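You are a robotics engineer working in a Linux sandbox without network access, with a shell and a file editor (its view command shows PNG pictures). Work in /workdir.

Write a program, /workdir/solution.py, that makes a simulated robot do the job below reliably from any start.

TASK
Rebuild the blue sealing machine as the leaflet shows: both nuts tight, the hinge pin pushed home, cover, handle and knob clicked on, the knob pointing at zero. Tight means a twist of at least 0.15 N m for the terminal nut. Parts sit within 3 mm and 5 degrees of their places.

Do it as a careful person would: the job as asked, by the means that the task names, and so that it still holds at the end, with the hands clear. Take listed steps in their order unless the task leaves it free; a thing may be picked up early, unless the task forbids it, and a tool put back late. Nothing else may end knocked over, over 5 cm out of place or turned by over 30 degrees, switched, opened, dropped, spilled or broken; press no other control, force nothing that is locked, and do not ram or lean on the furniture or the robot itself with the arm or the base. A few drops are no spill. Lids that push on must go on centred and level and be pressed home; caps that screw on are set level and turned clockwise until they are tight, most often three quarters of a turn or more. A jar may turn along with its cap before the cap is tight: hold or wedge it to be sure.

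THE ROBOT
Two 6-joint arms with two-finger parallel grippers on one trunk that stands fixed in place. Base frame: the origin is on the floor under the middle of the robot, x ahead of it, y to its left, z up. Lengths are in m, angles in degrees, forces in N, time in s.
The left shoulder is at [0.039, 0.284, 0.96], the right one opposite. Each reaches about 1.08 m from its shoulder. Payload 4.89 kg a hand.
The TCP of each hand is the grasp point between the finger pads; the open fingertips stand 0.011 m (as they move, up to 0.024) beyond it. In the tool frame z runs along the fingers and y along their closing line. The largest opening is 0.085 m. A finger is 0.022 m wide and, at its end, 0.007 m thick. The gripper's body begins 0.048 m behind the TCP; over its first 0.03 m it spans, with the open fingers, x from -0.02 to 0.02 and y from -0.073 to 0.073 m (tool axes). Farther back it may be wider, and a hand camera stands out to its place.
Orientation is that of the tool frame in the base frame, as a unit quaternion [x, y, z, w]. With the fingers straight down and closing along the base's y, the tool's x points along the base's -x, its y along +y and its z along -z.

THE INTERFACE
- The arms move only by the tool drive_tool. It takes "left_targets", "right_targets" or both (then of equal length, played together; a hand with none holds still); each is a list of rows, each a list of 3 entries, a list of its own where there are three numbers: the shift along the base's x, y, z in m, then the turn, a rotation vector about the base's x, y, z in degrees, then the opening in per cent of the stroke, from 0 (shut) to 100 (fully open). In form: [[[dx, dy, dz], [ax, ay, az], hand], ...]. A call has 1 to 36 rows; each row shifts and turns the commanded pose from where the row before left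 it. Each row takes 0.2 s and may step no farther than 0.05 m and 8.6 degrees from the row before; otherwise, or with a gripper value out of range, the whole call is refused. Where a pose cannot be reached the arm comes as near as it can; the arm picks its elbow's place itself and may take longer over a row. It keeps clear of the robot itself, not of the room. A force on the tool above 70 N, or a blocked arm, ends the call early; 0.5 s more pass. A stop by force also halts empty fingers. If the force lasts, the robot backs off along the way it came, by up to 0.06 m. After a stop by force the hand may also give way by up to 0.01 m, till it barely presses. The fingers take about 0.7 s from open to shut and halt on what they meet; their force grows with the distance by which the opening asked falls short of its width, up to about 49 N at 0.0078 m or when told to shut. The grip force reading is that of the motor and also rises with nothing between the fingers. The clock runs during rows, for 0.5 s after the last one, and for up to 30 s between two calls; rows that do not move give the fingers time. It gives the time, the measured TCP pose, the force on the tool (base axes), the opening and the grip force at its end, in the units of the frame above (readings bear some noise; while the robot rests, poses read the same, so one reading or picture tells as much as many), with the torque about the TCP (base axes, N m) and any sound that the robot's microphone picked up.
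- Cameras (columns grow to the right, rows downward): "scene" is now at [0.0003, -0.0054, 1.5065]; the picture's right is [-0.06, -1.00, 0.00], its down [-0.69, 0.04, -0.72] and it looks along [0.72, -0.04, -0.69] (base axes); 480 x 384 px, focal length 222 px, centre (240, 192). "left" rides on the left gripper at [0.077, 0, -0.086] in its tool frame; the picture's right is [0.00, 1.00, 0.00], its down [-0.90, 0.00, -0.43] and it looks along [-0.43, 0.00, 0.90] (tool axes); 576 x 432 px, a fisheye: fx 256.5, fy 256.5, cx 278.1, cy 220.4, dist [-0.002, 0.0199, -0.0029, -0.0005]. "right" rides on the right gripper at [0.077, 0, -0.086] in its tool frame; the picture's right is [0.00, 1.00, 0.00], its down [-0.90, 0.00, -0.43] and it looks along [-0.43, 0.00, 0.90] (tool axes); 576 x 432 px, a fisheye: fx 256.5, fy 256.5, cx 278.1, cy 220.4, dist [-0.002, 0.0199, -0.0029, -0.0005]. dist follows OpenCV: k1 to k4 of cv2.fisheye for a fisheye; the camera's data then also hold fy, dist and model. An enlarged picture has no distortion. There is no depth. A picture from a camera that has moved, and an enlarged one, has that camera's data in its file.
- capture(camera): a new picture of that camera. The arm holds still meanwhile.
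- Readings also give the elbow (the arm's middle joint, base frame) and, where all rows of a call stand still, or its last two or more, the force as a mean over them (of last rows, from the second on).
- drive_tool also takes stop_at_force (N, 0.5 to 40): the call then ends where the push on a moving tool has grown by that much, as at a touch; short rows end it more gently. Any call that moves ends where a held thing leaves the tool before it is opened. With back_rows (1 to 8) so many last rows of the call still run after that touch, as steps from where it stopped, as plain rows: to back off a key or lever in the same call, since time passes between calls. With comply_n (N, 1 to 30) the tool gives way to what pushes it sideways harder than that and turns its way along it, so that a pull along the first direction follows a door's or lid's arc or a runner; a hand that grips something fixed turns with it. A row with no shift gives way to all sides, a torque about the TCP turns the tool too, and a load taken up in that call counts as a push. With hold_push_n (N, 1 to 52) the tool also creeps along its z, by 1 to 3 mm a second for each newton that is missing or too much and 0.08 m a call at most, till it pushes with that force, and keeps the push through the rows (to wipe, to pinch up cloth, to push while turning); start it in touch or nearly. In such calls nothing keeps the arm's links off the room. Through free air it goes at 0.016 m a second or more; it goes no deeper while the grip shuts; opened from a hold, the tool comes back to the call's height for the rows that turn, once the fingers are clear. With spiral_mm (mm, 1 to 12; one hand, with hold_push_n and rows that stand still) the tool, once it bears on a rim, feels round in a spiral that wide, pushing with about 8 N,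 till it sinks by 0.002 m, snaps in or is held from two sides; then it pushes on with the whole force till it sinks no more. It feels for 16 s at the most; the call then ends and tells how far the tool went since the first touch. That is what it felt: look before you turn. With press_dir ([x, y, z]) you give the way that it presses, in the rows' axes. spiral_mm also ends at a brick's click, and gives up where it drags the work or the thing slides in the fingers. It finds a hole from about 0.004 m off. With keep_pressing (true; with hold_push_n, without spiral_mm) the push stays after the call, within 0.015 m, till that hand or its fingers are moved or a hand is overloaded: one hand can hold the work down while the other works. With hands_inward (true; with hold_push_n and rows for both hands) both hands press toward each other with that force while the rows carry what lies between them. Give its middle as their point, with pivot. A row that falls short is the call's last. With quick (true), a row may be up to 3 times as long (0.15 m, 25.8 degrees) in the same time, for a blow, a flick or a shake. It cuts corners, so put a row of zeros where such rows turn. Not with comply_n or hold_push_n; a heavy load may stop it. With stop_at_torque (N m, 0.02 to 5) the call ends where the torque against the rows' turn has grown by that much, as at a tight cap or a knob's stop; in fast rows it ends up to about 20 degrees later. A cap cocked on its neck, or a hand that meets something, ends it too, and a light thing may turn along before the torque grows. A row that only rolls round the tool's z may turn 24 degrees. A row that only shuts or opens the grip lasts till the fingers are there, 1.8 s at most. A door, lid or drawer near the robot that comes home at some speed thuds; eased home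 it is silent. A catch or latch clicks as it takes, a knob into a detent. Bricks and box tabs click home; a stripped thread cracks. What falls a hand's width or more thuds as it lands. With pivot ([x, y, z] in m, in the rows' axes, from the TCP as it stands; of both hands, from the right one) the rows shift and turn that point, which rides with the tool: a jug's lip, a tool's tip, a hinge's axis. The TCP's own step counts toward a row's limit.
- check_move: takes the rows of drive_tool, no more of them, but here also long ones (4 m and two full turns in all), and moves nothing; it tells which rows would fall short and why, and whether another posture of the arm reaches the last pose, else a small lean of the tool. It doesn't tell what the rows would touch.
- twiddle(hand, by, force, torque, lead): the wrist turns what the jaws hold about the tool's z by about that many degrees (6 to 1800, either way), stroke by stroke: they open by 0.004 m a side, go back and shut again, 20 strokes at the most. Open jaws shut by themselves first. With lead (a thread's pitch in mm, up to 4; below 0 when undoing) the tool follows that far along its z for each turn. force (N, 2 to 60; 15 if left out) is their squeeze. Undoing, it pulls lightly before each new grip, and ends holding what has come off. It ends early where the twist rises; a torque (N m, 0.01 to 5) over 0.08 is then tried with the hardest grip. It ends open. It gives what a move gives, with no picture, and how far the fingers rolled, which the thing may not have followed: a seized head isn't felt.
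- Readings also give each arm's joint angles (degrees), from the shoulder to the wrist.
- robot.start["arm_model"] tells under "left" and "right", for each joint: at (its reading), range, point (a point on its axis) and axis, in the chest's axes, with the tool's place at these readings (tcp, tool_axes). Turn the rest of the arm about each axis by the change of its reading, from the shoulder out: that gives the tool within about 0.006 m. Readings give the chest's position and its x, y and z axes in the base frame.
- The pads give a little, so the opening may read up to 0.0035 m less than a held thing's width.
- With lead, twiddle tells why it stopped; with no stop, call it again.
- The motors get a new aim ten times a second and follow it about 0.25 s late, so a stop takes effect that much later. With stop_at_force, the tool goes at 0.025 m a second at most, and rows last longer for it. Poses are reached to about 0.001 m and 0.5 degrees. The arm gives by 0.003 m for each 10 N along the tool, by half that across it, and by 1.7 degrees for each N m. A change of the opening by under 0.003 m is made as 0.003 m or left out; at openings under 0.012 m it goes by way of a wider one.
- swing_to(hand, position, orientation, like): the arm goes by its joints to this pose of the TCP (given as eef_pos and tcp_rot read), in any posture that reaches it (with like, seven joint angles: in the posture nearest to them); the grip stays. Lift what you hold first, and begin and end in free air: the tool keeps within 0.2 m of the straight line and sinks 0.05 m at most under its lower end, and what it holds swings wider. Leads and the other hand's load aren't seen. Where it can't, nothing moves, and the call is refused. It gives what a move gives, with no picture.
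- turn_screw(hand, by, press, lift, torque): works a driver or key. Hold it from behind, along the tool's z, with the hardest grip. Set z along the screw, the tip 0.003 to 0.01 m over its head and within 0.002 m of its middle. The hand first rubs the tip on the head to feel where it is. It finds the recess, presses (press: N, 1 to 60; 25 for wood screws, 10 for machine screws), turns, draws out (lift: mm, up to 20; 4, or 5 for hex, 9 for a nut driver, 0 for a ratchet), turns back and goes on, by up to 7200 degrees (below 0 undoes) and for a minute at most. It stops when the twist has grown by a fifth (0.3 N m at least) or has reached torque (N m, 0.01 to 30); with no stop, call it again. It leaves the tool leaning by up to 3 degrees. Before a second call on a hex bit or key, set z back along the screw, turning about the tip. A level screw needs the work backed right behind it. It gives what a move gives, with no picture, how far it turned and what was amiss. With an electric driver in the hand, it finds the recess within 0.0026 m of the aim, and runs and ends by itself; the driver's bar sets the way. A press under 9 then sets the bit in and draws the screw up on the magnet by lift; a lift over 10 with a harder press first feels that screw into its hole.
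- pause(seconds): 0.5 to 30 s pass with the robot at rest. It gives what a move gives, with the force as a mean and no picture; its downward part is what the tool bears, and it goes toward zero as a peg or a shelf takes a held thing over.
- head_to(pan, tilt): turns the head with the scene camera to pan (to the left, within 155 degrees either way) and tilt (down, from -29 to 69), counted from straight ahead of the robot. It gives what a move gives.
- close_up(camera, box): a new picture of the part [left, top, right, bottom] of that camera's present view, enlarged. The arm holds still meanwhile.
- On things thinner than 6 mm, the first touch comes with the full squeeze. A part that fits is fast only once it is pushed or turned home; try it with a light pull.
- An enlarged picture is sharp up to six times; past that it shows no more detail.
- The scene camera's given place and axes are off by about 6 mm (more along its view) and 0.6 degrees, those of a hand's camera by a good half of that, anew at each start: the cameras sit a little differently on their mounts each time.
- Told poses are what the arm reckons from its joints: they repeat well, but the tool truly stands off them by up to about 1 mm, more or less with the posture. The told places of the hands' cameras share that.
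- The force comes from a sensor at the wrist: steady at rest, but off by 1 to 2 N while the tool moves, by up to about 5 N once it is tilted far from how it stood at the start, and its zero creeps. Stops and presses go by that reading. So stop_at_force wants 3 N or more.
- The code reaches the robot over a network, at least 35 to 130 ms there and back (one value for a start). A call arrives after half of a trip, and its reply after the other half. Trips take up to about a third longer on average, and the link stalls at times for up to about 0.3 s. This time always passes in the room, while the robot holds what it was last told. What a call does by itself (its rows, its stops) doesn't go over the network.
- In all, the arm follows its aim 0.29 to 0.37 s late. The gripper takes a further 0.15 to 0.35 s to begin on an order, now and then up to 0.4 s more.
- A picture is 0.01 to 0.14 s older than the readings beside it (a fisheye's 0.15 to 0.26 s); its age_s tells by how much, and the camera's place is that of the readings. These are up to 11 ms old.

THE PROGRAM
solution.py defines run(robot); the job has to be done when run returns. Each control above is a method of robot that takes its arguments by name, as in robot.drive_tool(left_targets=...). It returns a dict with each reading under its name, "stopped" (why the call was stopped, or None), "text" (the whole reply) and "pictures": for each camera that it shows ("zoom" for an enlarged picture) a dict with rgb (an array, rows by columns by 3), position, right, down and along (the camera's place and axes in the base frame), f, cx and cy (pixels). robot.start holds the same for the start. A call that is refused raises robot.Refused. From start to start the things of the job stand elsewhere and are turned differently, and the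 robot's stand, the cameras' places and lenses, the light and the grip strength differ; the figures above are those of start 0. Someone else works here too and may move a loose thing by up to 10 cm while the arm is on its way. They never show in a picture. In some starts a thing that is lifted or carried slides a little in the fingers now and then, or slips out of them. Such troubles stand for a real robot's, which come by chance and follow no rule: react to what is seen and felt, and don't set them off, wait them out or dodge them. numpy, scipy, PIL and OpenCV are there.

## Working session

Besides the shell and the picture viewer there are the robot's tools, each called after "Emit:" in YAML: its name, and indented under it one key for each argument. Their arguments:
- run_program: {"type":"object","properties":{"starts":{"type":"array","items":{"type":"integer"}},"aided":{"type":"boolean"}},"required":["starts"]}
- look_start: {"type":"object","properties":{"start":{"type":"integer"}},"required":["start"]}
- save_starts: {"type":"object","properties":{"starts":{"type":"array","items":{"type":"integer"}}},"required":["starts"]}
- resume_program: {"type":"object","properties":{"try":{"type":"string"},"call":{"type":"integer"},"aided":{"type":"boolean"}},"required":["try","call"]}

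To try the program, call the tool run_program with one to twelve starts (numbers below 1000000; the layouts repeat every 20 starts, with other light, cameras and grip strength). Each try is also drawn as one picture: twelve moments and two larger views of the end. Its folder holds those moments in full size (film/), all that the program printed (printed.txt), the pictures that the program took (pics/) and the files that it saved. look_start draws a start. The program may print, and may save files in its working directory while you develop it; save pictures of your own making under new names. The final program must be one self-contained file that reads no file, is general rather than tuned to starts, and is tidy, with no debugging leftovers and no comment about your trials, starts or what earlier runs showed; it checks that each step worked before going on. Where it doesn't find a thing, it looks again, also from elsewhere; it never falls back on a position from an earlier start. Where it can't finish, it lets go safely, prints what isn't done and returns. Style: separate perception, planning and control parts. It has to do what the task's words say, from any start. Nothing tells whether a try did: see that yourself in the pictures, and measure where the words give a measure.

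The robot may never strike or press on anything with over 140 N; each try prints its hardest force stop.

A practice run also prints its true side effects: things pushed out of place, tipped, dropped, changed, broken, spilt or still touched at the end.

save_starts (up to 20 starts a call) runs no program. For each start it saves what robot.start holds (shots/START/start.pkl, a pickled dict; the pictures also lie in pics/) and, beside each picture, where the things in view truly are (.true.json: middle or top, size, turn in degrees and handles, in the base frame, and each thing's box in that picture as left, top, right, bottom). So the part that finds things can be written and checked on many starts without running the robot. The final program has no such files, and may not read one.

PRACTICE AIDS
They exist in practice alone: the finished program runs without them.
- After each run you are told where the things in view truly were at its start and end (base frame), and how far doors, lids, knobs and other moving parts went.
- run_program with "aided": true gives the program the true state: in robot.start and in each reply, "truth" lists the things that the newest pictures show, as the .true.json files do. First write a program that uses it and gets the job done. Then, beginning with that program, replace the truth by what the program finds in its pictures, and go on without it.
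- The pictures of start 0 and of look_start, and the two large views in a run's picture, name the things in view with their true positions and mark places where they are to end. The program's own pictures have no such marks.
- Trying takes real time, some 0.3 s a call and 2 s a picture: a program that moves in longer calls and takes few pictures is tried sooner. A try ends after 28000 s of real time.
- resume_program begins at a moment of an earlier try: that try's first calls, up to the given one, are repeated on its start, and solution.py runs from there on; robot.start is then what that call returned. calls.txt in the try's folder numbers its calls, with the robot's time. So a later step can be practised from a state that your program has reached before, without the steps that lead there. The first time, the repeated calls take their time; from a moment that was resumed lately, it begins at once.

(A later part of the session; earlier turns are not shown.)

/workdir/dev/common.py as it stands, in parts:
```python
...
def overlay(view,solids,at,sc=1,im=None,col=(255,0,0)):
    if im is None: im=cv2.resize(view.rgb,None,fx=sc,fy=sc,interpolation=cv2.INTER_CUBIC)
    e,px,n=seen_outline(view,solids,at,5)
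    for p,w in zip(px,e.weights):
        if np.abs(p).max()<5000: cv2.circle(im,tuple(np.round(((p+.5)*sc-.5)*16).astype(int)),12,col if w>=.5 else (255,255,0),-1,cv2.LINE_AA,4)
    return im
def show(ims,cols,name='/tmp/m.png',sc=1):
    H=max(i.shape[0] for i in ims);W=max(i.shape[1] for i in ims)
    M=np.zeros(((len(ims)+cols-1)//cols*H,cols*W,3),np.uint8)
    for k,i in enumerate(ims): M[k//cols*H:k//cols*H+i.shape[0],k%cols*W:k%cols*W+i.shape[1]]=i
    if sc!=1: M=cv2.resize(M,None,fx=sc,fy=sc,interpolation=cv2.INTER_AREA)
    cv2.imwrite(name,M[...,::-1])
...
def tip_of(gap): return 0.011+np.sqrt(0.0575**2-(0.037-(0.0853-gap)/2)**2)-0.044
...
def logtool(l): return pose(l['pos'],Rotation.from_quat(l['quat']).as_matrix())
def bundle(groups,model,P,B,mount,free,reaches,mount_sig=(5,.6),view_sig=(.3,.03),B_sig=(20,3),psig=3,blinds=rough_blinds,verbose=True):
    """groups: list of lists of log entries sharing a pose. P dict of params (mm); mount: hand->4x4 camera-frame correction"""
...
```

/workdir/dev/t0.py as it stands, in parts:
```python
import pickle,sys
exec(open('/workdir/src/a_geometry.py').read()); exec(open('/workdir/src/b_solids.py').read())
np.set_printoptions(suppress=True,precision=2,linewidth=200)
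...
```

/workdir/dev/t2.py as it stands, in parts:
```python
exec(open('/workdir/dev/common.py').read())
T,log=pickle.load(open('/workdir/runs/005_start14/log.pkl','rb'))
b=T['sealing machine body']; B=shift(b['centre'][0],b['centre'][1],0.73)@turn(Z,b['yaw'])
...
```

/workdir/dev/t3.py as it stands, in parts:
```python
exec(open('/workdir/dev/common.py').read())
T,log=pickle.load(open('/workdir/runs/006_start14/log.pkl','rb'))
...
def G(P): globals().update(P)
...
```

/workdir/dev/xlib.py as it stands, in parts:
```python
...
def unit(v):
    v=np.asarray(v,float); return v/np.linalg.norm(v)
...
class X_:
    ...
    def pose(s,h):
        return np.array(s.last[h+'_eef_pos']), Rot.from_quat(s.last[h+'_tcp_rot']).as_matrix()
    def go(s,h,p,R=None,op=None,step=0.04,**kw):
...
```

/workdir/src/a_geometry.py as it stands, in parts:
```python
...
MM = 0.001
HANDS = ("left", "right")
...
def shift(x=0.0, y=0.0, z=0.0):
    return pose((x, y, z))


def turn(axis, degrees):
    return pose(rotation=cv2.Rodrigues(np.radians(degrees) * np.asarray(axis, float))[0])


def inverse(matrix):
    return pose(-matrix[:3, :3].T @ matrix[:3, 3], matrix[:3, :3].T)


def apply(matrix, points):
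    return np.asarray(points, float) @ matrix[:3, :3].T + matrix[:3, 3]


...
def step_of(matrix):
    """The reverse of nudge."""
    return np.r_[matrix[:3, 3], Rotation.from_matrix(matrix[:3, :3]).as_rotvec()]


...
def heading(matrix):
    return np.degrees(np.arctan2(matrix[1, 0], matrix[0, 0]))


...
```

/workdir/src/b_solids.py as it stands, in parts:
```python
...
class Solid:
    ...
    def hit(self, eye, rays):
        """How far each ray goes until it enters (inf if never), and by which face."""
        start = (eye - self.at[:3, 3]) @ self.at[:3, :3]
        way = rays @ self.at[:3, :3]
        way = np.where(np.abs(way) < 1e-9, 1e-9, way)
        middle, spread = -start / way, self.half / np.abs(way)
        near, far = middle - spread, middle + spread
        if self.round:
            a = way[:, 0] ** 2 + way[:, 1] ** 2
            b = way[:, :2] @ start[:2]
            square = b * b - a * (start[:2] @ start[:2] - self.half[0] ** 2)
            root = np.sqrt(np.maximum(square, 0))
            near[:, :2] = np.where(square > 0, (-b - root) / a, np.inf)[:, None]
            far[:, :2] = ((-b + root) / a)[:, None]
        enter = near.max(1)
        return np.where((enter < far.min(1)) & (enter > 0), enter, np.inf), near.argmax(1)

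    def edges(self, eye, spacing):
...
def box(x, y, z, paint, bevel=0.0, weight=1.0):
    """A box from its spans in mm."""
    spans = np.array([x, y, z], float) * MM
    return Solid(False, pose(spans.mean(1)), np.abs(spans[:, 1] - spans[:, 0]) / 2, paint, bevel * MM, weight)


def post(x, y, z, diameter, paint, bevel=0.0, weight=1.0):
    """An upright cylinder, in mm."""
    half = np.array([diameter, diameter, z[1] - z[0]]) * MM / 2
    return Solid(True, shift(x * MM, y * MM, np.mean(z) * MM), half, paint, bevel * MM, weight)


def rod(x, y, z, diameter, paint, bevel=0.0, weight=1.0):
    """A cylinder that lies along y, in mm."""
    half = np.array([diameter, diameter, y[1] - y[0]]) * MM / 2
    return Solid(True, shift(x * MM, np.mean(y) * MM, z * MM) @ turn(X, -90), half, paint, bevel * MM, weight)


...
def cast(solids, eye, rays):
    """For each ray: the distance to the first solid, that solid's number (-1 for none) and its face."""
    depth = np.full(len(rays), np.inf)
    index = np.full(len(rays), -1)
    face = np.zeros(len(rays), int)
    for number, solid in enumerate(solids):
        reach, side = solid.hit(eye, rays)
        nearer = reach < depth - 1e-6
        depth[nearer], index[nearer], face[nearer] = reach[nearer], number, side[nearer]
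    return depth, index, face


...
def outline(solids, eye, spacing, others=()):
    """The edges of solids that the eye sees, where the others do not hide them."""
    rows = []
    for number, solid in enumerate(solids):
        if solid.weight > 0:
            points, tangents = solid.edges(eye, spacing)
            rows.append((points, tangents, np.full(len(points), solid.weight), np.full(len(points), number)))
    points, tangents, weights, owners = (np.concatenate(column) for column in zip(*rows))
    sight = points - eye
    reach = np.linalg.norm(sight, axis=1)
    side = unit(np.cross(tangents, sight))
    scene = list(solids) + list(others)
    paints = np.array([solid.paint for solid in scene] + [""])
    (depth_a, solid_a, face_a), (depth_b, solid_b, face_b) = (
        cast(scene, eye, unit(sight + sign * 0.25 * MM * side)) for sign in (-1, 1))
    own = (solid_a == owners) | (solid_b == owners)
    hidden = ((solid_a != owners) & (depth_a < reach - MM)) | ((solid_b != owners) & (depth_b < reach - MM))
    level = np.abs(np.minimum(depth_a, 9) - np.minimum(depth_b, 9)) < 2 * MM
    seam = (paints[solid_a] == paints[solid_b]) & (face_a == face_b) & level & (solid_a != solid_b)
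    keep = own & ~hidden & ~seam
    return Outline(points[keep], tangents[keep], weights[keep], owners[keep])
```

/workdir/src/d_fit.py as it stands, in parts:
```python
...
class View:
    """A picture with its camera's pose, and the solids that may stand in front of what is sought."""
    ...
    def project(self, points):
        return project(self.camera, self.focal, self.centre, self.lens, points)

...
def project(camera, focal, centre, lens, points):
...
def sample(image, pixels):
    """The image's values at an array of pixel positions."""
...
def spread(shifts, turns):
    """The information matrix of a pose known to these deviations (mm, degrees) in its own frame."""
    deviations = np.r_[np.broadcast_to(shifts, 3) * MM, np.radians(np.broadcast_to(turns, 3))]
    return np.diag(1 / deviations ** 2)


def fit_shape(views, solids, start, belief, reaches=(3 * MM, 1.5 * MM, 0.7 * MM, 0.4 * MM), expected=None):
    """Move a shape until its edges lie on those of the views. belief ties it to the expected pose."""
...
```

View /tmp/m.png

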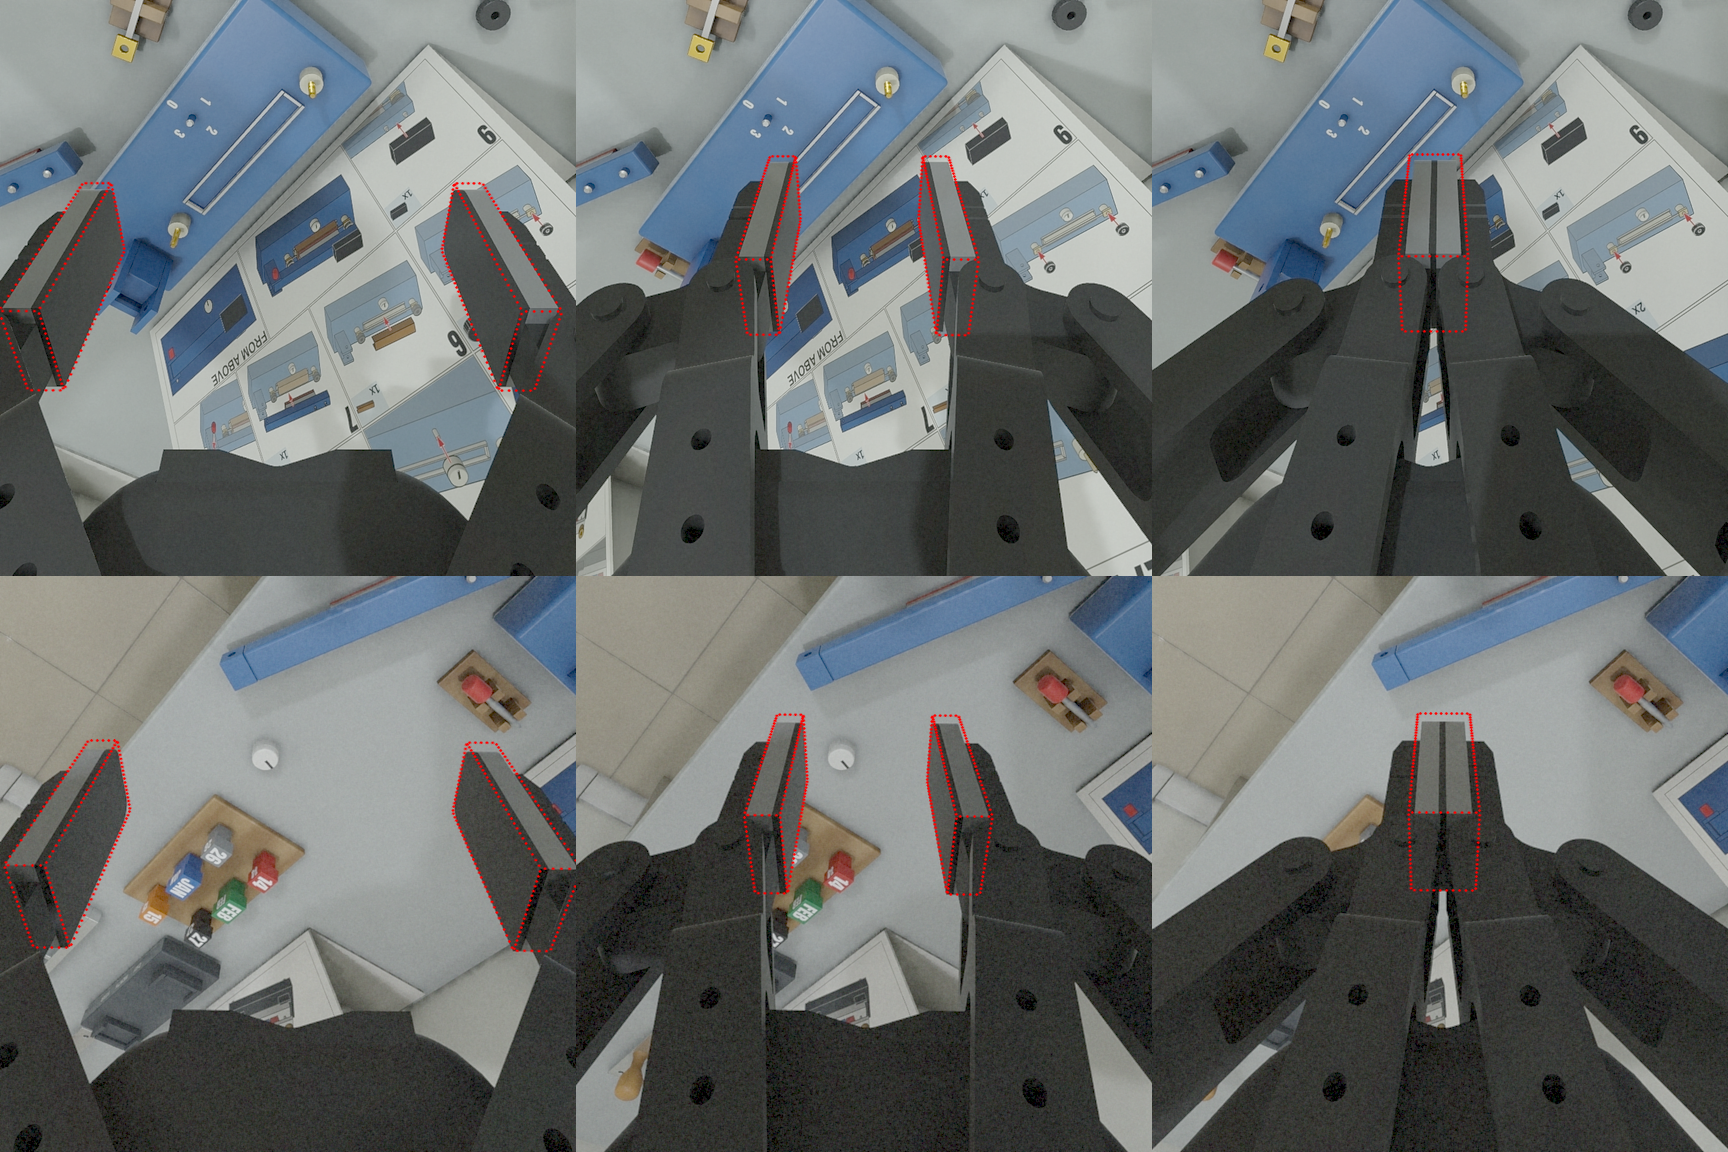

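```bash
cd /workdir
cat > dev/e5.py <<'E'
def run(robot):
    import os
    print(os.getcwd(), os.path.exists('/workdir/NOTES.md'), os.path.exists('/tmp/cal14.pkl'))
    np.set_printoptions(suppress=True,precision=2,linewidth=200)
    x=X_(robot); h='left'
    x.go('right',[0.4,-0.5,1.1])
    p0,R0=x.pose(h); cmd=p0.copy(); Rc=R0.copy()
    def rep(tag,r):
        p=np.array(r[h+'_eef_pos']); R=Rot.from_quat(r[h+'_tcp_rot']).as_matrix()
        print(tag,'t',r['time'],'err',(p-cmd)*1000,Rot.from_matrix(R@Rc.T).as_rotvec(degrees=True),'F',r[h+'_force'],r[h+'_torque'],r[h+'_finger_gap'],r[h+'_grasp_force'],r['stopped'])
    def mv(d,rv=(0,0,0),n=1,op=100,pause=True,**kw):
        nonlocal cmd,Rc
        r=robot.drive_tool(left_targets=[[list(np.array(d)/n),list(np.array(rv)/n),op]]*n,**kw)
        cmd=cmd+d; Rc=Rot.from_rotvec(rv,degrees=True).as_matrix()@Rc
        rep('mv %s'%(np.array(d)*1000),r)
        if kw: print(r['text'].split('\n')[0:2],[k for k in r if k not in robot.start])
        if pause: rep('   pause',robot.pause(seconds=0.5))
        return r
    mv([-0.05,-0.2,-0.15],n=7)
    rep('   pause',robot.pause(seconds=2))
    mv([0,0,0],pause=False)
    for d in ([0.0003,0,0],[0.0003,0,0],[-0.0003,0,0],[-0.0003,0,0],[0,0.0005,0],[0,-0.0005,0],[0,0,0.0005],[0,0,-0.0005]): mv(d,pause=False)
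    mv([0,0,0],[0,0,0.3],pause=False); mv([0,0,0],[0,0.3,0],pause=False);mv([0,0,0],[0,-0.3,-0.3],pause=False)
    mv(np.array([0.48,0.09,0.80])-cmd,n=6,op=0)
    r=mv([0,0,-0.06],n=12,op=0,stop_at_force=4)
    cmd=np.array(r[h+'_eef_pos'])
    mv([0,0,0],op=0)
    mv([0,0,-0.002],op=0)
    mv([0,0,0.002],op=0)
    mv([0,0,0.005],op=0)
    r=mv([0,0,-0.01],n=20,op=0,stop_at_force=3)
    r=mv([0,0,0],n=8,op=0,hold_push_n=20)
    mv([0,0,0.01],op=0)
    for op in (5,10,15,25,30,32,35,50,60,80,90): 
        r=robot.drive_tool(left_targets=[[[0,0,0.002],[0,0,0],op]]*4); print(op,r[h+'_finger_gap'],end='; ')
E
cat dev/xlib.py src/a_geometry.py dev/kin.py dev/e5.py > solution.py
```

```text
(no output)
```

Emit:
run_program:
  starts: [14]

```text
start 14: the program ran to its end; ended at 58 s after 45 calls; force stops 0; side effects: none; picture: runs/007_start14/film.png
truly, at the start (base frame, m): sealing machine body middle [0.676, -0.016, 0.781], turned -39.0 degrees; insulating bar middle [0.406, -0.048, 0.736], turned -34.0 degrees; heating strip middle [0.514, -0.041, 0.748], turned -23.0 degrees; pressing arm middle [0.734, -0.239, 0.751], turned -65.0 degrees; hinge pin middle [0.813, -0.135, 0.755], turned -40.0 degrees; terminal nut middle [0.442, 0.181, 0.736], turned 2.0 degrees; terminal nut middle [0.567, 0.205, 0.736], turned -140.0 degrees; strip cover middle [0.347, 0.067, 0.738], turned -105.0 degrees; arm handle middle [0.528, 0.26, 0.737], turned 99.0 degrees; timer knob middle [0.877, -0.322, 0.738], turned 126.0 degrees; strip rest middle [0.514, -0.041, 0.738], turned -23.0 degrees; leaflet middle [0.812, 0.106, 0.863], turned -38.0 degrees; pin rest middle [0.814, -0.135, 0.743], turned -40.0 degrees
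truly, at the end (base frame, m): sealing machine body middle [0.676, -0.016, 0.781], turned -39.0 degrees; insulating bar middle [0.406, -0.048, 0.736], turned -34.0 degrees; heating strip middle [0.514, -0.041, 0.748], turned -23.0 degrees; pressing arm middle [0.734, -0.239, 0.751], turned -65.0 degrees; hinge pin middle [0.813, -0.135, 0.755], turned -40.0 degrees; terminal nut middle [0.442, 0.181, 0.736], turned 2.0 degrees; terminal nut middle [0.567, 0.205, 0.736], turned -140.0 degrees; strip cover middle [0.347, 0.067, 0.738], turned -105.0 degrees; arm handle middle [0.528, 0.26, 0.737], turned 99.0 degrees; timer knob middle [0.877, -0.322, 0.738], turned 126.0 degrees; strip rest middle [0.514, -0.041, 0.738], turned -23.0 degrees; leaflet middle [0.812, 0.106, 0.863], turned -38.0 degrees; pin rest middle [0.814, -0.135, 0.743], turned -40.0 degrees
eft hand): the force on the tool changed by as much as was asked; the commanded pose now lies on the row's line, as far along as the tool got
['time: 24.1', 'left_eef_pos: [0.4793, 0.0902, 0.7544]'] ["left joints allow a turn about the tool's z of", 'stopped in row 11 (left hand)']
   pause t 25.2 err [ 0.3  0.1 14.3] [0.23 0.23 0.  ] F [-0.8, 0.4, -0.2] [-0.07, -0.11, 0.01] 0.0 39.2 None
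mv [0 0 0] t 26.0 err [ 0.9 -0.1 -0.1] [0.23 0.23 0.  ] F [-0.6, 0.2, 0.2] [-0.04, -0.08, 0.01] 0.0 39.2 None
   pause t 27.1 err [ 0.9 -0.1 -0.1] [0.23 0.23 0.  ] F [-0.6, 0.1, 0.1] [-0.01, -0.1, 0.0] 0.0 39.6 None
mv [ 0.  0. -2.] t 27.9 err [ 0.9 -0.1  1.9] [0.23 0.11 0.  ] F [-2.1, 1.2, 5.0] [-0.05, -0.11, 0.02] 0.0 39.5 None
   pause t 29.0 err [ 0.9 -0.1  1.9] [0.23 0.11 0.  ] F [-2.0, 1.0, 5.0] [-0.03, -0.11, 0.01] 0.0 39.7 None
mv [0. 0. 2.] t 29.8 err [ 0.9 -0.1 -0.1] [0.23 0.23 0.  ] F [-0.7, 0.3, 0.2] [-0.06, -0.09, 0.02] 0.0 39.6 None
   pause t 30.9 err [ 0.9 -0.1 -0.1] [0.23 0.23 0.  ] F [-0.8, 0.5, -0.1] [-0.07, -0.11, 0.0] 0.0 39.6 None
mv [0. 0. 5.] t 31.7 err [ 0.7 -0.2 -0.5] [0.23 0.23 0.  ] F [-0.9, 1.7, -0.4] [-0.25, -0.14, 0.01] 0.0 39.4 None
   pause t 32.8 err [ 0.7 -0.2 -0.5] [0.23 0.23 0.  ] F [-0.8, 1.5, -0.7] [-0.2, -0.12, 0.03] 0.0 39.8 None
mv [  0.   0. -10.] t 35.7 err [ 0.8 -0.1  4.9] [0.23 0.23 0.  ] F [-0.3, 1.0, 0.2] [-0.14, -0.06, 0.01] 0.0 39.4 stopped in row 12 (left hand): the force on the tool changed by as much as was asked; the commanded pose now lies on the row's line, as far along as the tool got
['time: 35.7', 'left_eef_pos: [0.4801, 0.0901, 0.7543]'] ["left joints allow a turn about the tool's z of", 'stopped in row 12 (left hand)']
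   pause t 36.8 err [ 0.8 -0.1  4.9] [0.23 0.23 0.  ] F [-0.6, 0.8, 0.2] [-0.1, -0.09, 0.02] 0.0 39.6 None
mv [0 0 0] t 39.0 err [ 0.8 -0.1  4.8] [0.23 0.11 0.  ] F [-5.7, 3.9, 21.0] [-0.07, -0.01, 0.01] 0.0 39.0 None
['time: 39.0', 'left_eef_pos: [0.4801, 0.0901, 0.7542]'] ['left_mean force', 'right_mean force', "left joints allow a turn about the tool's z of"]
   pause t 40.1 err [ 0.8 -0.1  4.8] [0.23 0.11 0.  ] F [-5.7, 4.2, 20.9] [-0.1, -0.01, 0.03] 0.0 39.1 None
mv [ 0.  0. 10.] t 40.9 err [ 0.8 -0.1 -3.1] [0.23 0.23 0.  ] F [0.1, 1.0, -0.7] [-0.14, 0.01, 0.01] 0.0 39.6 None
   pause t 42.0 err [ 0.8 -0.1 -2.9] [0.23 0.23 0.  ] F [0.1, 0.8, -0.7] [-0.1, 0.01, 0.01] 0.0 39.2 None
5 0.004; 10 0.0081; 15 0.0127; 25 0.0208; 30 0.026; 32 0.026; 35 0.03; 50 0.0428; 60 0.0508; 80 0.068; 90 0.0768;
```

```bash
cd /workdir; head -22 runs/007_start14/printed.txt | cut -c1-200
```

```text
/workdir/runs/007_start14 True True
mv [ -50. -200. -150.] t 4.8 err [-0.3 -0.2 -0.5] [ 0.11 -0.    0.  ] F [-0.8, 1.0, -0.1] [-0.13, -0.12, 0.01] 0.0852 0.0 None
   pause t 5.9 err [-0.2  0.1 -0.3] [0. 0. 0.] F [-1.0, 0.9, -0.1] [-0.11, -0.14, 0.01] 0.0852 0.1 None
   pause t 8.4 err [-0.2  0.1 -0.3] [0. 0. 0.] F [-0.7, 1.1, 0.1] [-0.15, -0.09, 0.01] 0.0852 0.1 None
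mv [0 0 0] t 9.3 err [-0.2  0.1 -0.3] [0. 0. 0.] F [-0.7, 1.2, -0.2] [-0.16, -0.1, 0.01] 0.0852 0.0 None
mv [0.3 0.  0. ] t 10.1 err [ 0.4 -0.1  0. ] [0. 0. 0.] F [-1.0, 1.2, -0.5] [-0.16, -0.15, 0.01] 0.0852 0.0 None
mv [0.3 0.  0. ] t 10.9 err [-0.  -0.1  0. ] [0. 0. 0.] F [-0.9, 1.5, -0.3] [-0.2, -0.13, 0.01] 0.0852 0.0 None
mv [-0.3  0.   0. ] t 11.8 err [ 0.3 -0.1  0. ] [0. 0. 0.] F [-1.1, 1.3, -0.6] [-0.17, -0.16, 0.01] 0.0852 0.1 None
mv [-0.3  0.   0. ] t 12.6 err [ 0.6 -0.1  0. ] [0. 0. 0.] F [-1.1, 1.3, -0.2] [-0.18, -0.15, 0.02] 0.0852 0.0 None
mv [0.  0.5 0. ] t 13.4 err [ 0.6 -0.6  0. ] [0. 0. 0.] F [-0.7, 1.1, -0.2] [-0.15, -0.1, 0.01] 0.0852 0.1 None
mv [ 0.  -0.5  0. ] t 14.3 err [ 0.6 -0.1  0. ] [0. 0. 0.] F [-0.9, 1.3, -0.3] [-0.17, -0.13, 0.0] 0.0852 0.0 None
mv [0.  0.  0.5] t 15.1 err [0.8 0.1 0.3] [0. 0. 0.] F [-0.8, 1.2, -0.3] [-0.15, -0.12, 0.01] 0.0852 0.2 None
mv [ 0.   0.  -0.5] t 15.9 err [ 0.5  0.1 -0.2] [0. 0. 0.] F [-0.1, 0.8, -0.7] [-0.09, -0.01, 0.03] 0.0852 0.0 None
mv [0 0 0] t 16.8 err [ 0.5  0.1 -0.1] [-0.   -0.    0.16] F [-0.3, 0.6, 0.1] [-0.08, -0.06, 0.02] 0.0852 0.0 None
mv [0 0 0] t 17.6 err [ 0.5  0.1 -0.1] [-0.   -0.3   0.16] F [-0.1, 0.6, 0.1] [-0.08, -0.03, 0.02] 0.0852 0.0 None
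mv [0 0 0] t 18.4 err [ 0.5  0.  -0.1] [-0.  0. -0.] F [0.1, 0.5, -0.4] [-0.07, 0.0, 0.02] 0.0852 0.1 None
mv [-13.6 -32.  -68.2] t 20.3 err [-0.5 -0.3 -0.1] [0.34 0.23 0.  ] F [0.4, 1.0, -1.3] [-0.14, 0.06, 0.01] 0.0 39.7 None
   pause t 21.3 err [-0.4  0.   0. ] [0.23 0.23 0.  ] F [0.3, 1.1, -1.5] [-0.15, 0.05, 0.01] 0.0 39.4 None
mv [  0.   0. -60.] t 24.1 err [-0.7  0.2 14.4] [0.23 0.23 0.  ] F [-0.4, 0.4, 0.8] [-0.12, -0.08, 0.02] 0.0 39.4 stopped in row 11 (left hand): the force on the tool changed by as much as was asked; 
['time: 24.1', 'left_eef_pos: [0.4793, 0.0902, 0.7544]'] ["left joints allow a turn about the tool's z of", 'stopped in row 11 (left hand)']
   pause t 25.2 err [ 0.3  0.1 14.3] [0.23 0.23 0.  ] F [-0.8, 0.4, -0.2] [-0.07, -0.11, 0.01] 0.0 39.2 None
mv [0 0 0] t 26.0 err [ 0.9 -0.1 -0.1] [0.23 0.23 0.  ] F [-0.6, 0.2, 0.2] [-0.04, -0.08, 0.01] 0.0 39.2 None
```

```bash
cd /workdir
cat > dev/t5.py <<'E'
exec(open('/workdir/dev/common.py').read())
T,log=pickle.load(open('/workdir/runs/005_start14/log.pkl','rb'))
P0,B,mount=pickle.load(open('/tmp/cal14.pkl','rb'))
B=B@shift(z=-3.1*MM)
def model(P):
  globals().update(P)
  return [box((-L,L),(-W,W),(zb,t),'blue',3,0.3),
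 box((x0-fl,x0+fl),(y0-fo,y0-fi),(t,t+fh),'steel'),box((x0-fl,x0+fl),(y0+fi,y0+fo),(t,t+fh),'steel'),
 box((x0-fl,x0-fe),(y0-fi,y0+fi),(t,t+fh),'steel'),box((x0+fe,x0+fl),(y0-fi,y0+fi),(t,t+fh),'steel'),
 post(x1,y0,(t,t+ph),pd,'white'),post(x2,y0,(t,t+ph),pd,'white'),
 post(x1,y0,(t,t+sh),sd,'brass',1.2),post(x2,y0,(t,t+sh),sd,'brass',1.2),
 post(kx,ky,(t-2,t+kh-1),kd,'steel'),post(kx,ky,(t+kh-.1,t+kh),kt,'steel'),
 box((b0,b1),(y0-bo,y0-bi),(t-2,103),'blue',.5),box((b0,b1),(y0+bi,y0+bo),(t-2,103),'blue',.5),
 box((b0,b2),(y0-bi,y0+bi),(t-2,bf),'blue',.5),box((bs,b2),(y0-bi,y0+bi),(bf-2,bst),'blue',.5),
 rod(hx,(y0-bo-.05,y0-bo+.05),hz,hd,'hole'),rod(hx,(y0+bo-.05,y0+bo+.05),hz,hd,'hole'),rod(hx,(y0+bi-.05,y0+bi+.05),hz,hd,'hole'),rod(hx,(y0-bi-.05,y0-bi+.05),hz,hd,'hole')]
P=dict(P0,zb=2,t=49.3,bf=82.5,bst=94,hz=91.6,b2=127,bs=123,kt=4,hd=6.8,kd=6); del P['bt']
groups=[log[k:k+3] for k in range(0,len(log),4)]
P,B,mount,dv,views=bundle(groups,model,P,B,mount,list(P),np.array([1.5,1.5,1,1,.7,.5,.4,.4,.3,.3])*MM,B_sig=((20,20,20),3),view_sig=(.3,.05))
for h in HANDS: print(h,step_of(mount[h])*U)
print(B[:3,3]*1000,heading(B),B[:3,2]*57.3)
pickle.dump((P,B,mount),open('/tmp/cal14b.pkl','wb'))
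sys.argv=['x']; __name__='x'
exec(open('/workdir/dev/t3.py').read().replace('cal14','cal14b'))
def arm(P): G(P); return [box((-L,j),(-W,W),(z0,H),'blue',1.5),box((j,L2),(-W2,W2),(z0,H),'blue',.3),box((a0,a1),(-aw,aw),(z1,z0),'steel',.3),box((r0,r1),(-rw,rw),(0,z1),'red',.3),post(p0,0,(H-2,ph-1),pd,'steel'),post(p1,0,(H-2,ph-1),pd,'steel'),post(p0,0,(ph-.1,ph),pt,'steel'),post(p1,0,(ph-.1,ph),pt,'steel'),rod(hx,(-W2-.05,-W2+.05),hz,hd,'hole'),rod(hx,(W2-.05,W2+.05),hz,hd,'hole')]
P=dict(L=121,L2=121,j=101,W=13,W2=13,z0=18,H=36,a0=-80,a1=35,aw=9,z1=4,r0=-80,r1=35,rw=8,p0=-105,p1=-69,ph=42,pd=7,pt=5,hx=111,hz=27,hd=7)
n='pressing arm'; B=shift(.7343,-.2398,.73)@turn(Z,-65)
groups={}
for l in log:
    if l['what']==n: groups.setdefault(tuple(l['pos']),[]).append(l)
groups=list(groups.values())
P,B,_,dv,views=bundle(groups,arm,P,B,mount,list(P),np.array([2,2,1.5,1,1,.7,.5,.4,.4,.3,.3])*MM,mount_sig=(.1,.01),B_sig=((5,5,.2),(.1,.1,2)))
print(B[:3,3]*1000,heading(B),B[:3,2]*57.3)
ims=[overlay(v,arm(P),B) for v in (views[1][1],views[2][1],views[-1][1],views[-1][2])]
# fingers
def fingers(P,gap):
    G(P); g=gap*500+dg; t=tip_of(gap)*1000
    return [q for s in (-1,1) for q in (box((-w,w),sorted((s*g,s*(g+a))),(t-l,t-c),'black'),box((-w,w),sorted((s*(g+a),s*(g+b))),(t-l,t-c),'grey'))]
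for h in HANDS:
  for l_ in [l for l in log if l['what']=='fingers' and l['hand']==h]:
    B=logtool(l_); gap=l_['gap']
    Pf,B2,_,_,views=bundle([[l_]],lambda P:fingers(P,gap),dict(dg=0,w=11,a=1,b=7,l=37.5,c=2),B,mount,['a','b','c','l'] ,np.array([1.5,1,.7,.5,.4,.3])*MM,mount_sig=(.01,.001),view_sig=(.01,.001),B_sig=(3,.05),blinds=lambda g:[])
    print(h,gap,step_of(inverse(B)@B2)*U)
    if gap==0.0852: v=views[0][0]; v.rgb=(255*(v.rgb/255.)**.5).astype(np.uint8); ims.append(overlay(v,fingers(Pf,gap),B2))
show(ims,3,sc=.9)
E
python3 dev/t5.py
```

```text
support 0.81 rms 0.38 px
L=134.23(0.27) W=54.43(0.11) t=49.36(0.13) x0=-27.03(0.07) y0=16.13(0.05) fl=63.59(0.13) fo=10.63(0.02) fi=8.39(0.02) fe=61.36(0.13) fh=3.86(0.04) x1=-110.01(0.22) x2=55.90(0.12) ph=12.09(0.06) pd=16.12(0.04) sh=29.24(0.10) sd=4.74(0.04) kx=-30.01(0.09) ky=-30.86(0.08) kh=9.62(0.12) kd=5.84(0.05) b0=96.99(0.20) b1=128.68(0.26) bo=19.59(0.04) bi=13.53(0.03) bf=82.55(0.09) bs=123.28(0.29) bst=92.78(0.14) hx=109.82(0.23) hz=92.66(0.07) hd=6.46(0.07) zb=3.45(0.38) b2=127.72(0.27) kt=4.50(0.19)
left [ 2.52 -4.76 -0.69  0.27 -0.09  0.09]
right [ 0.49 -1.25  2.74 -0.09 -0.12 -0.33]
[677.21 -16.2  729.94] -39.250792865018106 [-0.24  0.02 57.3 ]
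support 0.85 rms 0.42 px
L=121.36(0.95) L2=120.24(0.95) j=100.91(0.95) W=12.80(0.03) W2=12.93(0.03) z0=18.15(0.15) H=35.55(0.14) a0=-81.36(0.95) a1=35.64(1.33) aw=10.88(0.08) z1=6.07(0.13) r0=-78.49(0.99) r1=35.34(1.48) rw=10.72(0.09) p0=-104.50(0.95) p1=-68.54(0.95) ph=41.67(0.14) pd=6.93(0.05) pt=5.55(0.14) hx=110.25(0.95) hz=27.03(0.16) hd=6.63(0.10)
[ 734.61 -240.05  730.12] -64.95377733408893 [-0.11  0.03 57.3 ]
support 0.79 rms 0.26 px
a=1.49(0.08) b=6.54(0.11) c=1.41(1.77) l=37.39(1.74)
left 0.0852 [ 0.13  0.07  0.7   0.   -0.   -0.  ]
support 0.86 rms 0.24 px
a=1.49(0.08) b=6.56(0.12) c=0.88(1.76) l=37.71(1.74)
left 0.0592 [ 0.18  0.06  0.92  0.   -0.   -0.  ]
support 0.84 rms 0.26 px
a=1.50(0.08) b=6.62(0.13) c=1.17(1.91) l=37.29(1.79)
left 0.0345 [-0.25  0.04  1.04  0.   -0.   -0.  ]
support 0.86 rms 0.26 px
a=1.50(0.08) b=6.57(0.13) c=2.82(1.81) l=36.96(1.76)
left 0.0172 [ 0.59  0.05 -0.28  0.   -0.   -0.  ]
support 0.62 rms 0.27 px
a=0.73(0.06) b=6.80(0.21) c=2.70(2.13) l=36.89(1.77)
left 0.0 [ 0.14 -0.11 -0.09  0.   -0.   -0.  ]
support 0.83 rms 0.29 px
a=1.49(0.08) b=6.58(0.11) c=0.86(1.74) l=38.00(1.74)
right 0.0852 [-0.04 -0.2   0.64 -0.   -0.    0.  ]
support 0.85 rms 0.29 px
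a=1.46(0.08) b=6.59(0.11) c=1.02(1.76) l=37.98(1.74)
right 0.0592 [-0.   -0.18  0.5  -0.   -0.    0.  ]
support 0.87 rms 0.23 px
a=1.47(0.08) b=6.60(0.11) c=0.91(1.83) l=37.83(1.76)
right 0.0345 [-0.41 -0.17  0.77 -0.   -0.    0.  ]
support 0.89 rms 0.31 px
a=1.49(0.08) b=6.59(0.12) c=3.29(1.78) l=36.92(1.74)
right 0.0172 [ 0.15 -0.18 -0.7   0.   -0.    0.  ]
support 0.67 rms 0.36 px
a=0.75(0.05) b=7.06(0.18) c=2.71(2.00) l=36.78(1.75)
right 0.0 [-0.82 -0.32  0.02  0.   -0.   -0.  ]
```

View /tmp/m.png

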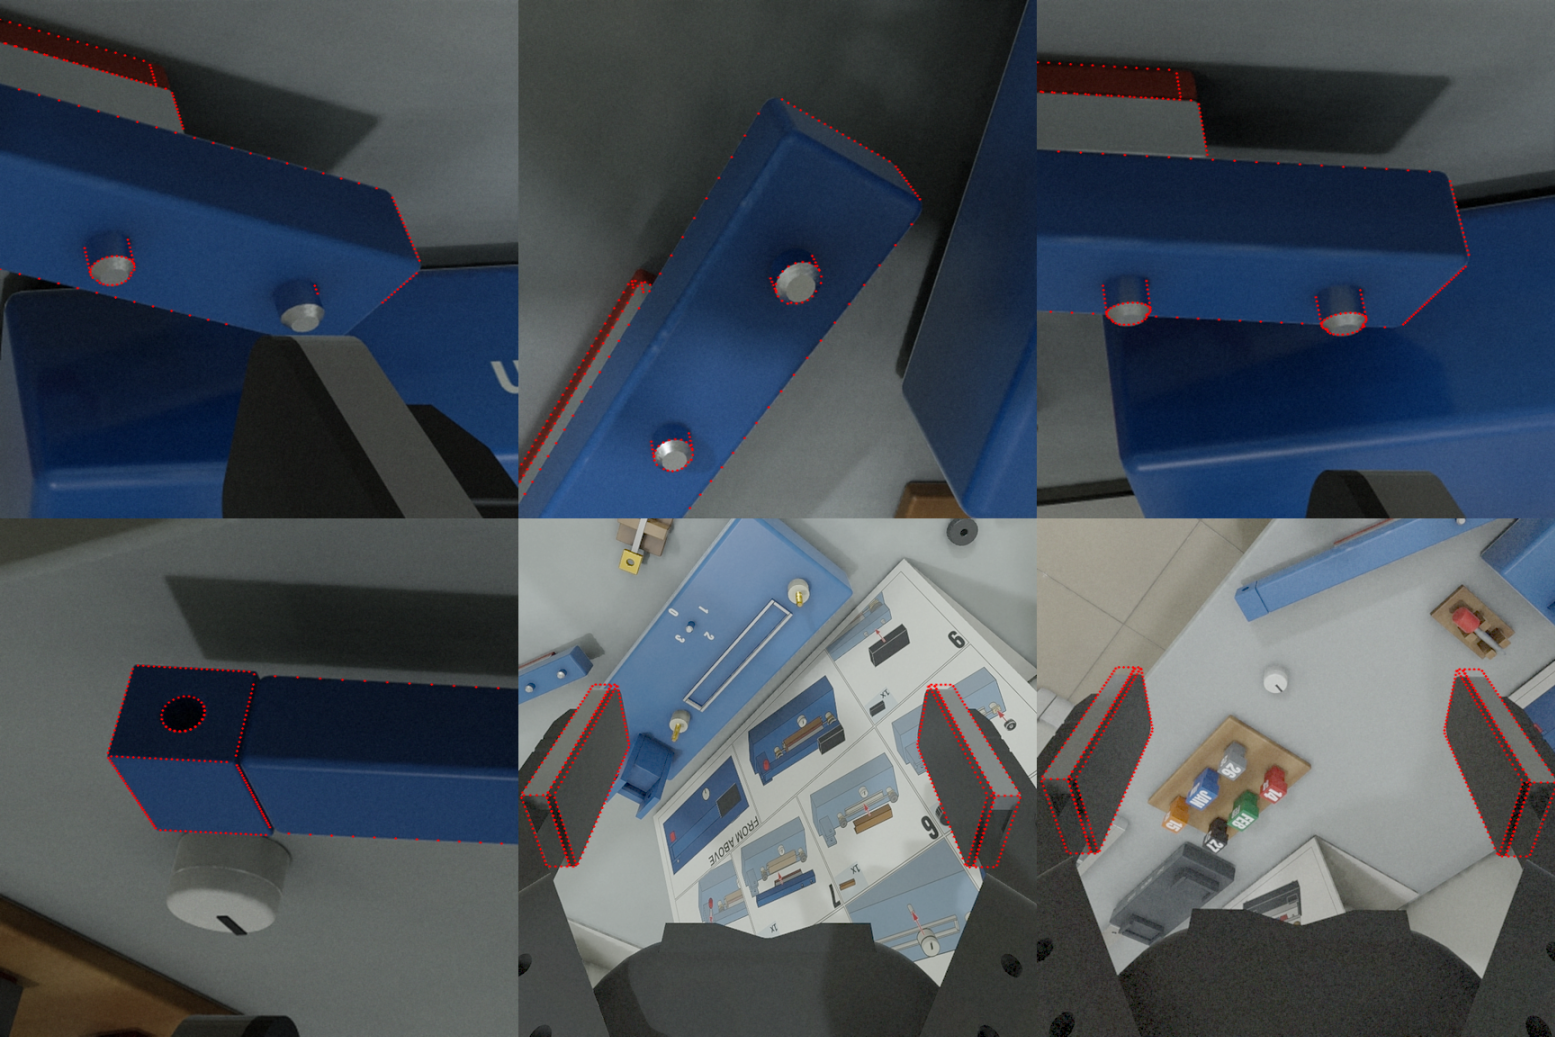

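```bash
cd /workdir; cat > dev/t6.py <<'E'
exec(open('/workdir/dev/common.py').read())
from scipy.optimize import least_squares
T,log=pickle.load(open('/workdir/runs/005_start14/log.pkl','rb'))
P,B,mount=pickle.load(open('/tmp/cal14b.pkl','rb'))
ims=[]
for k in (2,6,18,22,50,54,62,70):
    v=View(log[k]['pic'],mount[log[k]['hand']])
    gx,gz=np.meshgrid(np.arange(95,131,0.125),np.arange(105,80,-0.125))
    im=sample(v.rgb,v.project(apply(B,np.stack([gx,0*gx+16.13-19.59,gz],-1)*MM)))
    im=np.clip(im.astype(float)*3,0,255).astype(np.uint8)
    cv2.circle(im,(int((113-95)*8),int((105-92)*8)),int(3.5*8),(255,0,0)); cv2.rectangle(im,(16,16),(272,300),(255,255,0))
    ims.append(im)
show(ims,4)
T,log=pickle.load(open('/workdir/runs/006_start14/log.pkl','rb'))
def fingers(P,gap):
    globals().update(P); g=gap*500+dg; t=tip_of(gap)*1000+dt+dk*(gap/0.085)**2
    S=[]
    for s in (-1,1):
        for (y0,y1,paint) in ((g,g+a,'black'),(g+a,g+b,'grey')):
            y=sorted((s*y0,s*y1))
            S+=[box((-w,w),y,(t-l,t-c),paint),box((-w+c2,w-c2),y,(t-c,t),paint)]
    return S
ims=[]
for l_ in [l for l in log if l['what']=='fingers' and l['gap'] in (0.0852,)]:
    v=View(l_['pic'],mount[l_['hand']]); gap=l_['gap']
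    for s in (-1,1):
        gx,gz=np.meshgrid(np.arange(-14,14,0.1),np.arange(16,-30,-0.1))
        im=sample(v.rgb,v.project(apply(logtool(l_),np.stack([gx,0*gx+s*gap*500,gz],-1)*MM)))
        im=(255*(im/255.)**.5).astype(np.uint8); cv2.rectangle(im,(30,50),(250,425),(255,0,0)); ims.append(im)
show(ims,4,'/tmp/m2.png')
a=cv2.imread('/tmp/m.png');b=cv2.imread('/tmp/m2.png'); cv2.imwrite('/tmp/m.png',np.vstack([a[:,:1120],b[:,:1120]]))
E
python3 dev/t6.py
```

```text
(no output)
```

View /tmp/m.png

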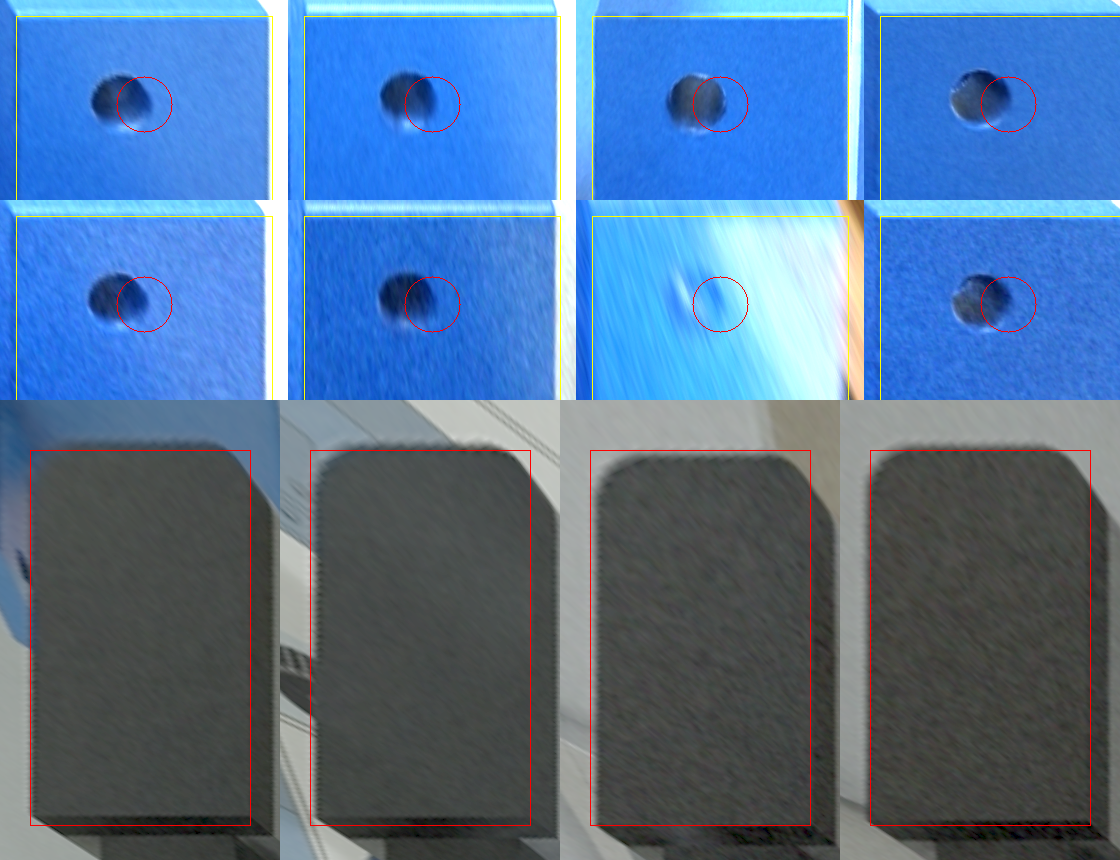

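```bash
cd /workdir; python3 - <<'E'
s=open('src/b_solids.py').read()
s=s.replace('''        """How far each ray goes until it enters (inf if never), and by which face."""''','''        """How far each ray goes until it enters (inf if never), and the surface's normal there."""''')
s=s.replace('''        return np.where((enter < far.min(1)) & (enter > 0), enter, np.inf), near.argmax(1)
''','''        met = (enter < far.min(1)) & (enter > 0)
        normals = np.eye(3)[near.argmax(1)]
        if self.round:
            wall = met & (normals[:, 2] == 0)
            normals[wall] = unit((start + enter[wall, None] * way[wall]) * (X + Y))
        return np.where(met, enter, np.inf), normals @ self.at[:3, :3].T
''')
s=s.replace("that solid's number (-1 for none) and its face.","that solid's number (-1 for none) and its normal.")
s=s.replace("    face = np.zeros(len(rays), int)\n","    face = np.zeros((len(rays), 3))\n")
s=s.replace("(face_a == face_b) & level & (solid_a != solid_b)","flush & level & (solid_a != solid_b)")
s=s.replace("    seam = (","    flush = np.abs((face_a * face_b).sum(1)) > 0.95\n    seam = (")
open('src/b_solids.py','w').write(s)
E
cat > dev/t7.py <<'E'
exec(open('/workdir/dev/common.py').read())
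P,B,mount=pickle.load(open('/tmp/cal14b.pkl','rb'))
T,log=pickle.load(open('/workdir/runs/006_start14/log.pkl','rb'))
def fingers(P,gap):
    globals().update(P); g=gap*500+dg; t=tip_of(gap)*1000+dt
    S=[]
    for s in (-1,1):
        for (y0,y1,paint) in ((g,g+a,'black'),(g+a,g+b,'grey')):
            y=sorted((s*y0,s*y1))
            S+=[box((-w,w),y,(t-l,t-c),paint),box((-w+c,w-c),y,(t-c-1,t),paint),rod(w-c,y,t-c,2*c,paint),rod(c-w,y,t-c,2*c,paint)]
        S+=[box((-7.5,7.5),sorted((s*(g+b),s*(g+13))),(t-50,t-11),'black',0,0),box((-13,13),sorted((s*(g+2),s*(g+25))),(t-70,t-l-1),'black',0,0)]
    return S
P=dict(dg=0,w=11,a=1.5,b=6.6,l=37.5,c=5.5,dt=.5)
ims=[]
for h in HANDS:
  for l_ in [l for l in log if l['what']=='fingers' and l['hand']==h and l['gap']>0]:
    B=logtool(l_); gap=l_['gap']
    Pf,B2,_,_,views=bundle([[l_]],lambda P:fingers(P,gap),P,B,mount,['c','l','dt','dg'] ,np.array([1.5,1,.7,.5,.4,.3])*MM,mount_sig=(.01,.001),view_sig=(.01,.001),B_sig=((.001,1,.001),.001),blinds=lambda g:[])
    v=View(l_['pic'],mount[h])
    F=fit_shape([v],fingers(P,gap),B,spread(3,1),np.array([1.5,1,.7,.5,.4,.3])*MM)
    print(h,gap,'   6dof',step_of(inverse(B)@F.at)*U,np.sqrt(np.diag(np.linalg.inv(F.information)))*U)
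    if gap in(0.0852,.0345): v=views[0][0]; v.rgb=(255*(v.rgb/255.)**.5).astype(np.uint8); ims.append(overlay(v,fingers(Pf,gap),B2,2)[280:760])
show(ims,2,sc=.8)
E
python3 dev/t7.py | grep -v support
```

```text
c=5.31(0.74) l=37.31(0.36) dt=0.69(0.37) dg=0.06(0.04)
left 0.0852    6dof [ 0.07  0.05  0.29  0.02 -0.15 -0.06] [0.09 0.05 0.07 0.18 0.33 0.19]
c=4.81(0.84) l=37.09(0.51) dt=0.46(0.51) dg=0.07(0.04)
left 0.0592    6dof [ 0.16  0.05  0.19 -0.   -0.12 -0.06] [0.09 0.04 0.12 0.18 0.44 0.22]
c=4.71(1.14) l=37.00(0.80) dt=0.52(0.78) dg=-0.06(0.04)
left 0.0345    6dof [-0.2   0.04  0.75  0.03 -0.14 -0.01] [0.15 0.03 0.21 0.17 0.61 0.25]
c=4.11(1.68) l=36.88(1.24) dt=0.35(1.19) dg=0.09(0.04)
left 0.0172    6dof [ 0.59  0.05 -0.21  0.06 -0.18 -0.  ] [0.25 0.04 0.38 0.16 0.79 0.24]
c=5.30(0.68) l=37.26(0.35) dt=-0.14(0.35) dg=-0.03(0.04)
right 0.0852    6dof [-0.09 -0.19 -0.37 -0.01 -0.18  0.04] [0.08 0.05 0.07 0.17 0.28 0.17]
c=4.99(0.76) l=37.03(0.48) dt=-0.40(0.48) dg=-0.02(0.04)
right 0.0592    6dof [-0.05 -0.18 -0.42 -0.01 -0.18  0.04] [0.08 0.04 0.1  0.17 0.37 0.2 ]
c=4.87(1.06) l=36.94(0.76) dt=-0.55(0.74) dg=-0.13(0.04)
right 0.0345    6dof [-0.44 -0.17  0.01 -0.01 -0.2   0.03] [0.14 0.03 0.21 0.17 0.58 0.24]
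c=4.36(1.57) l=36.58(1.19) dt=-0.84(1.13) dg=0.03(0.04)
right 0.0172    6dof [ 0.14 -0.17 -0.61 -0.01 -0.4   0.  ] [0.23 0.04 0.35 0.15 0.75 0.23]
```

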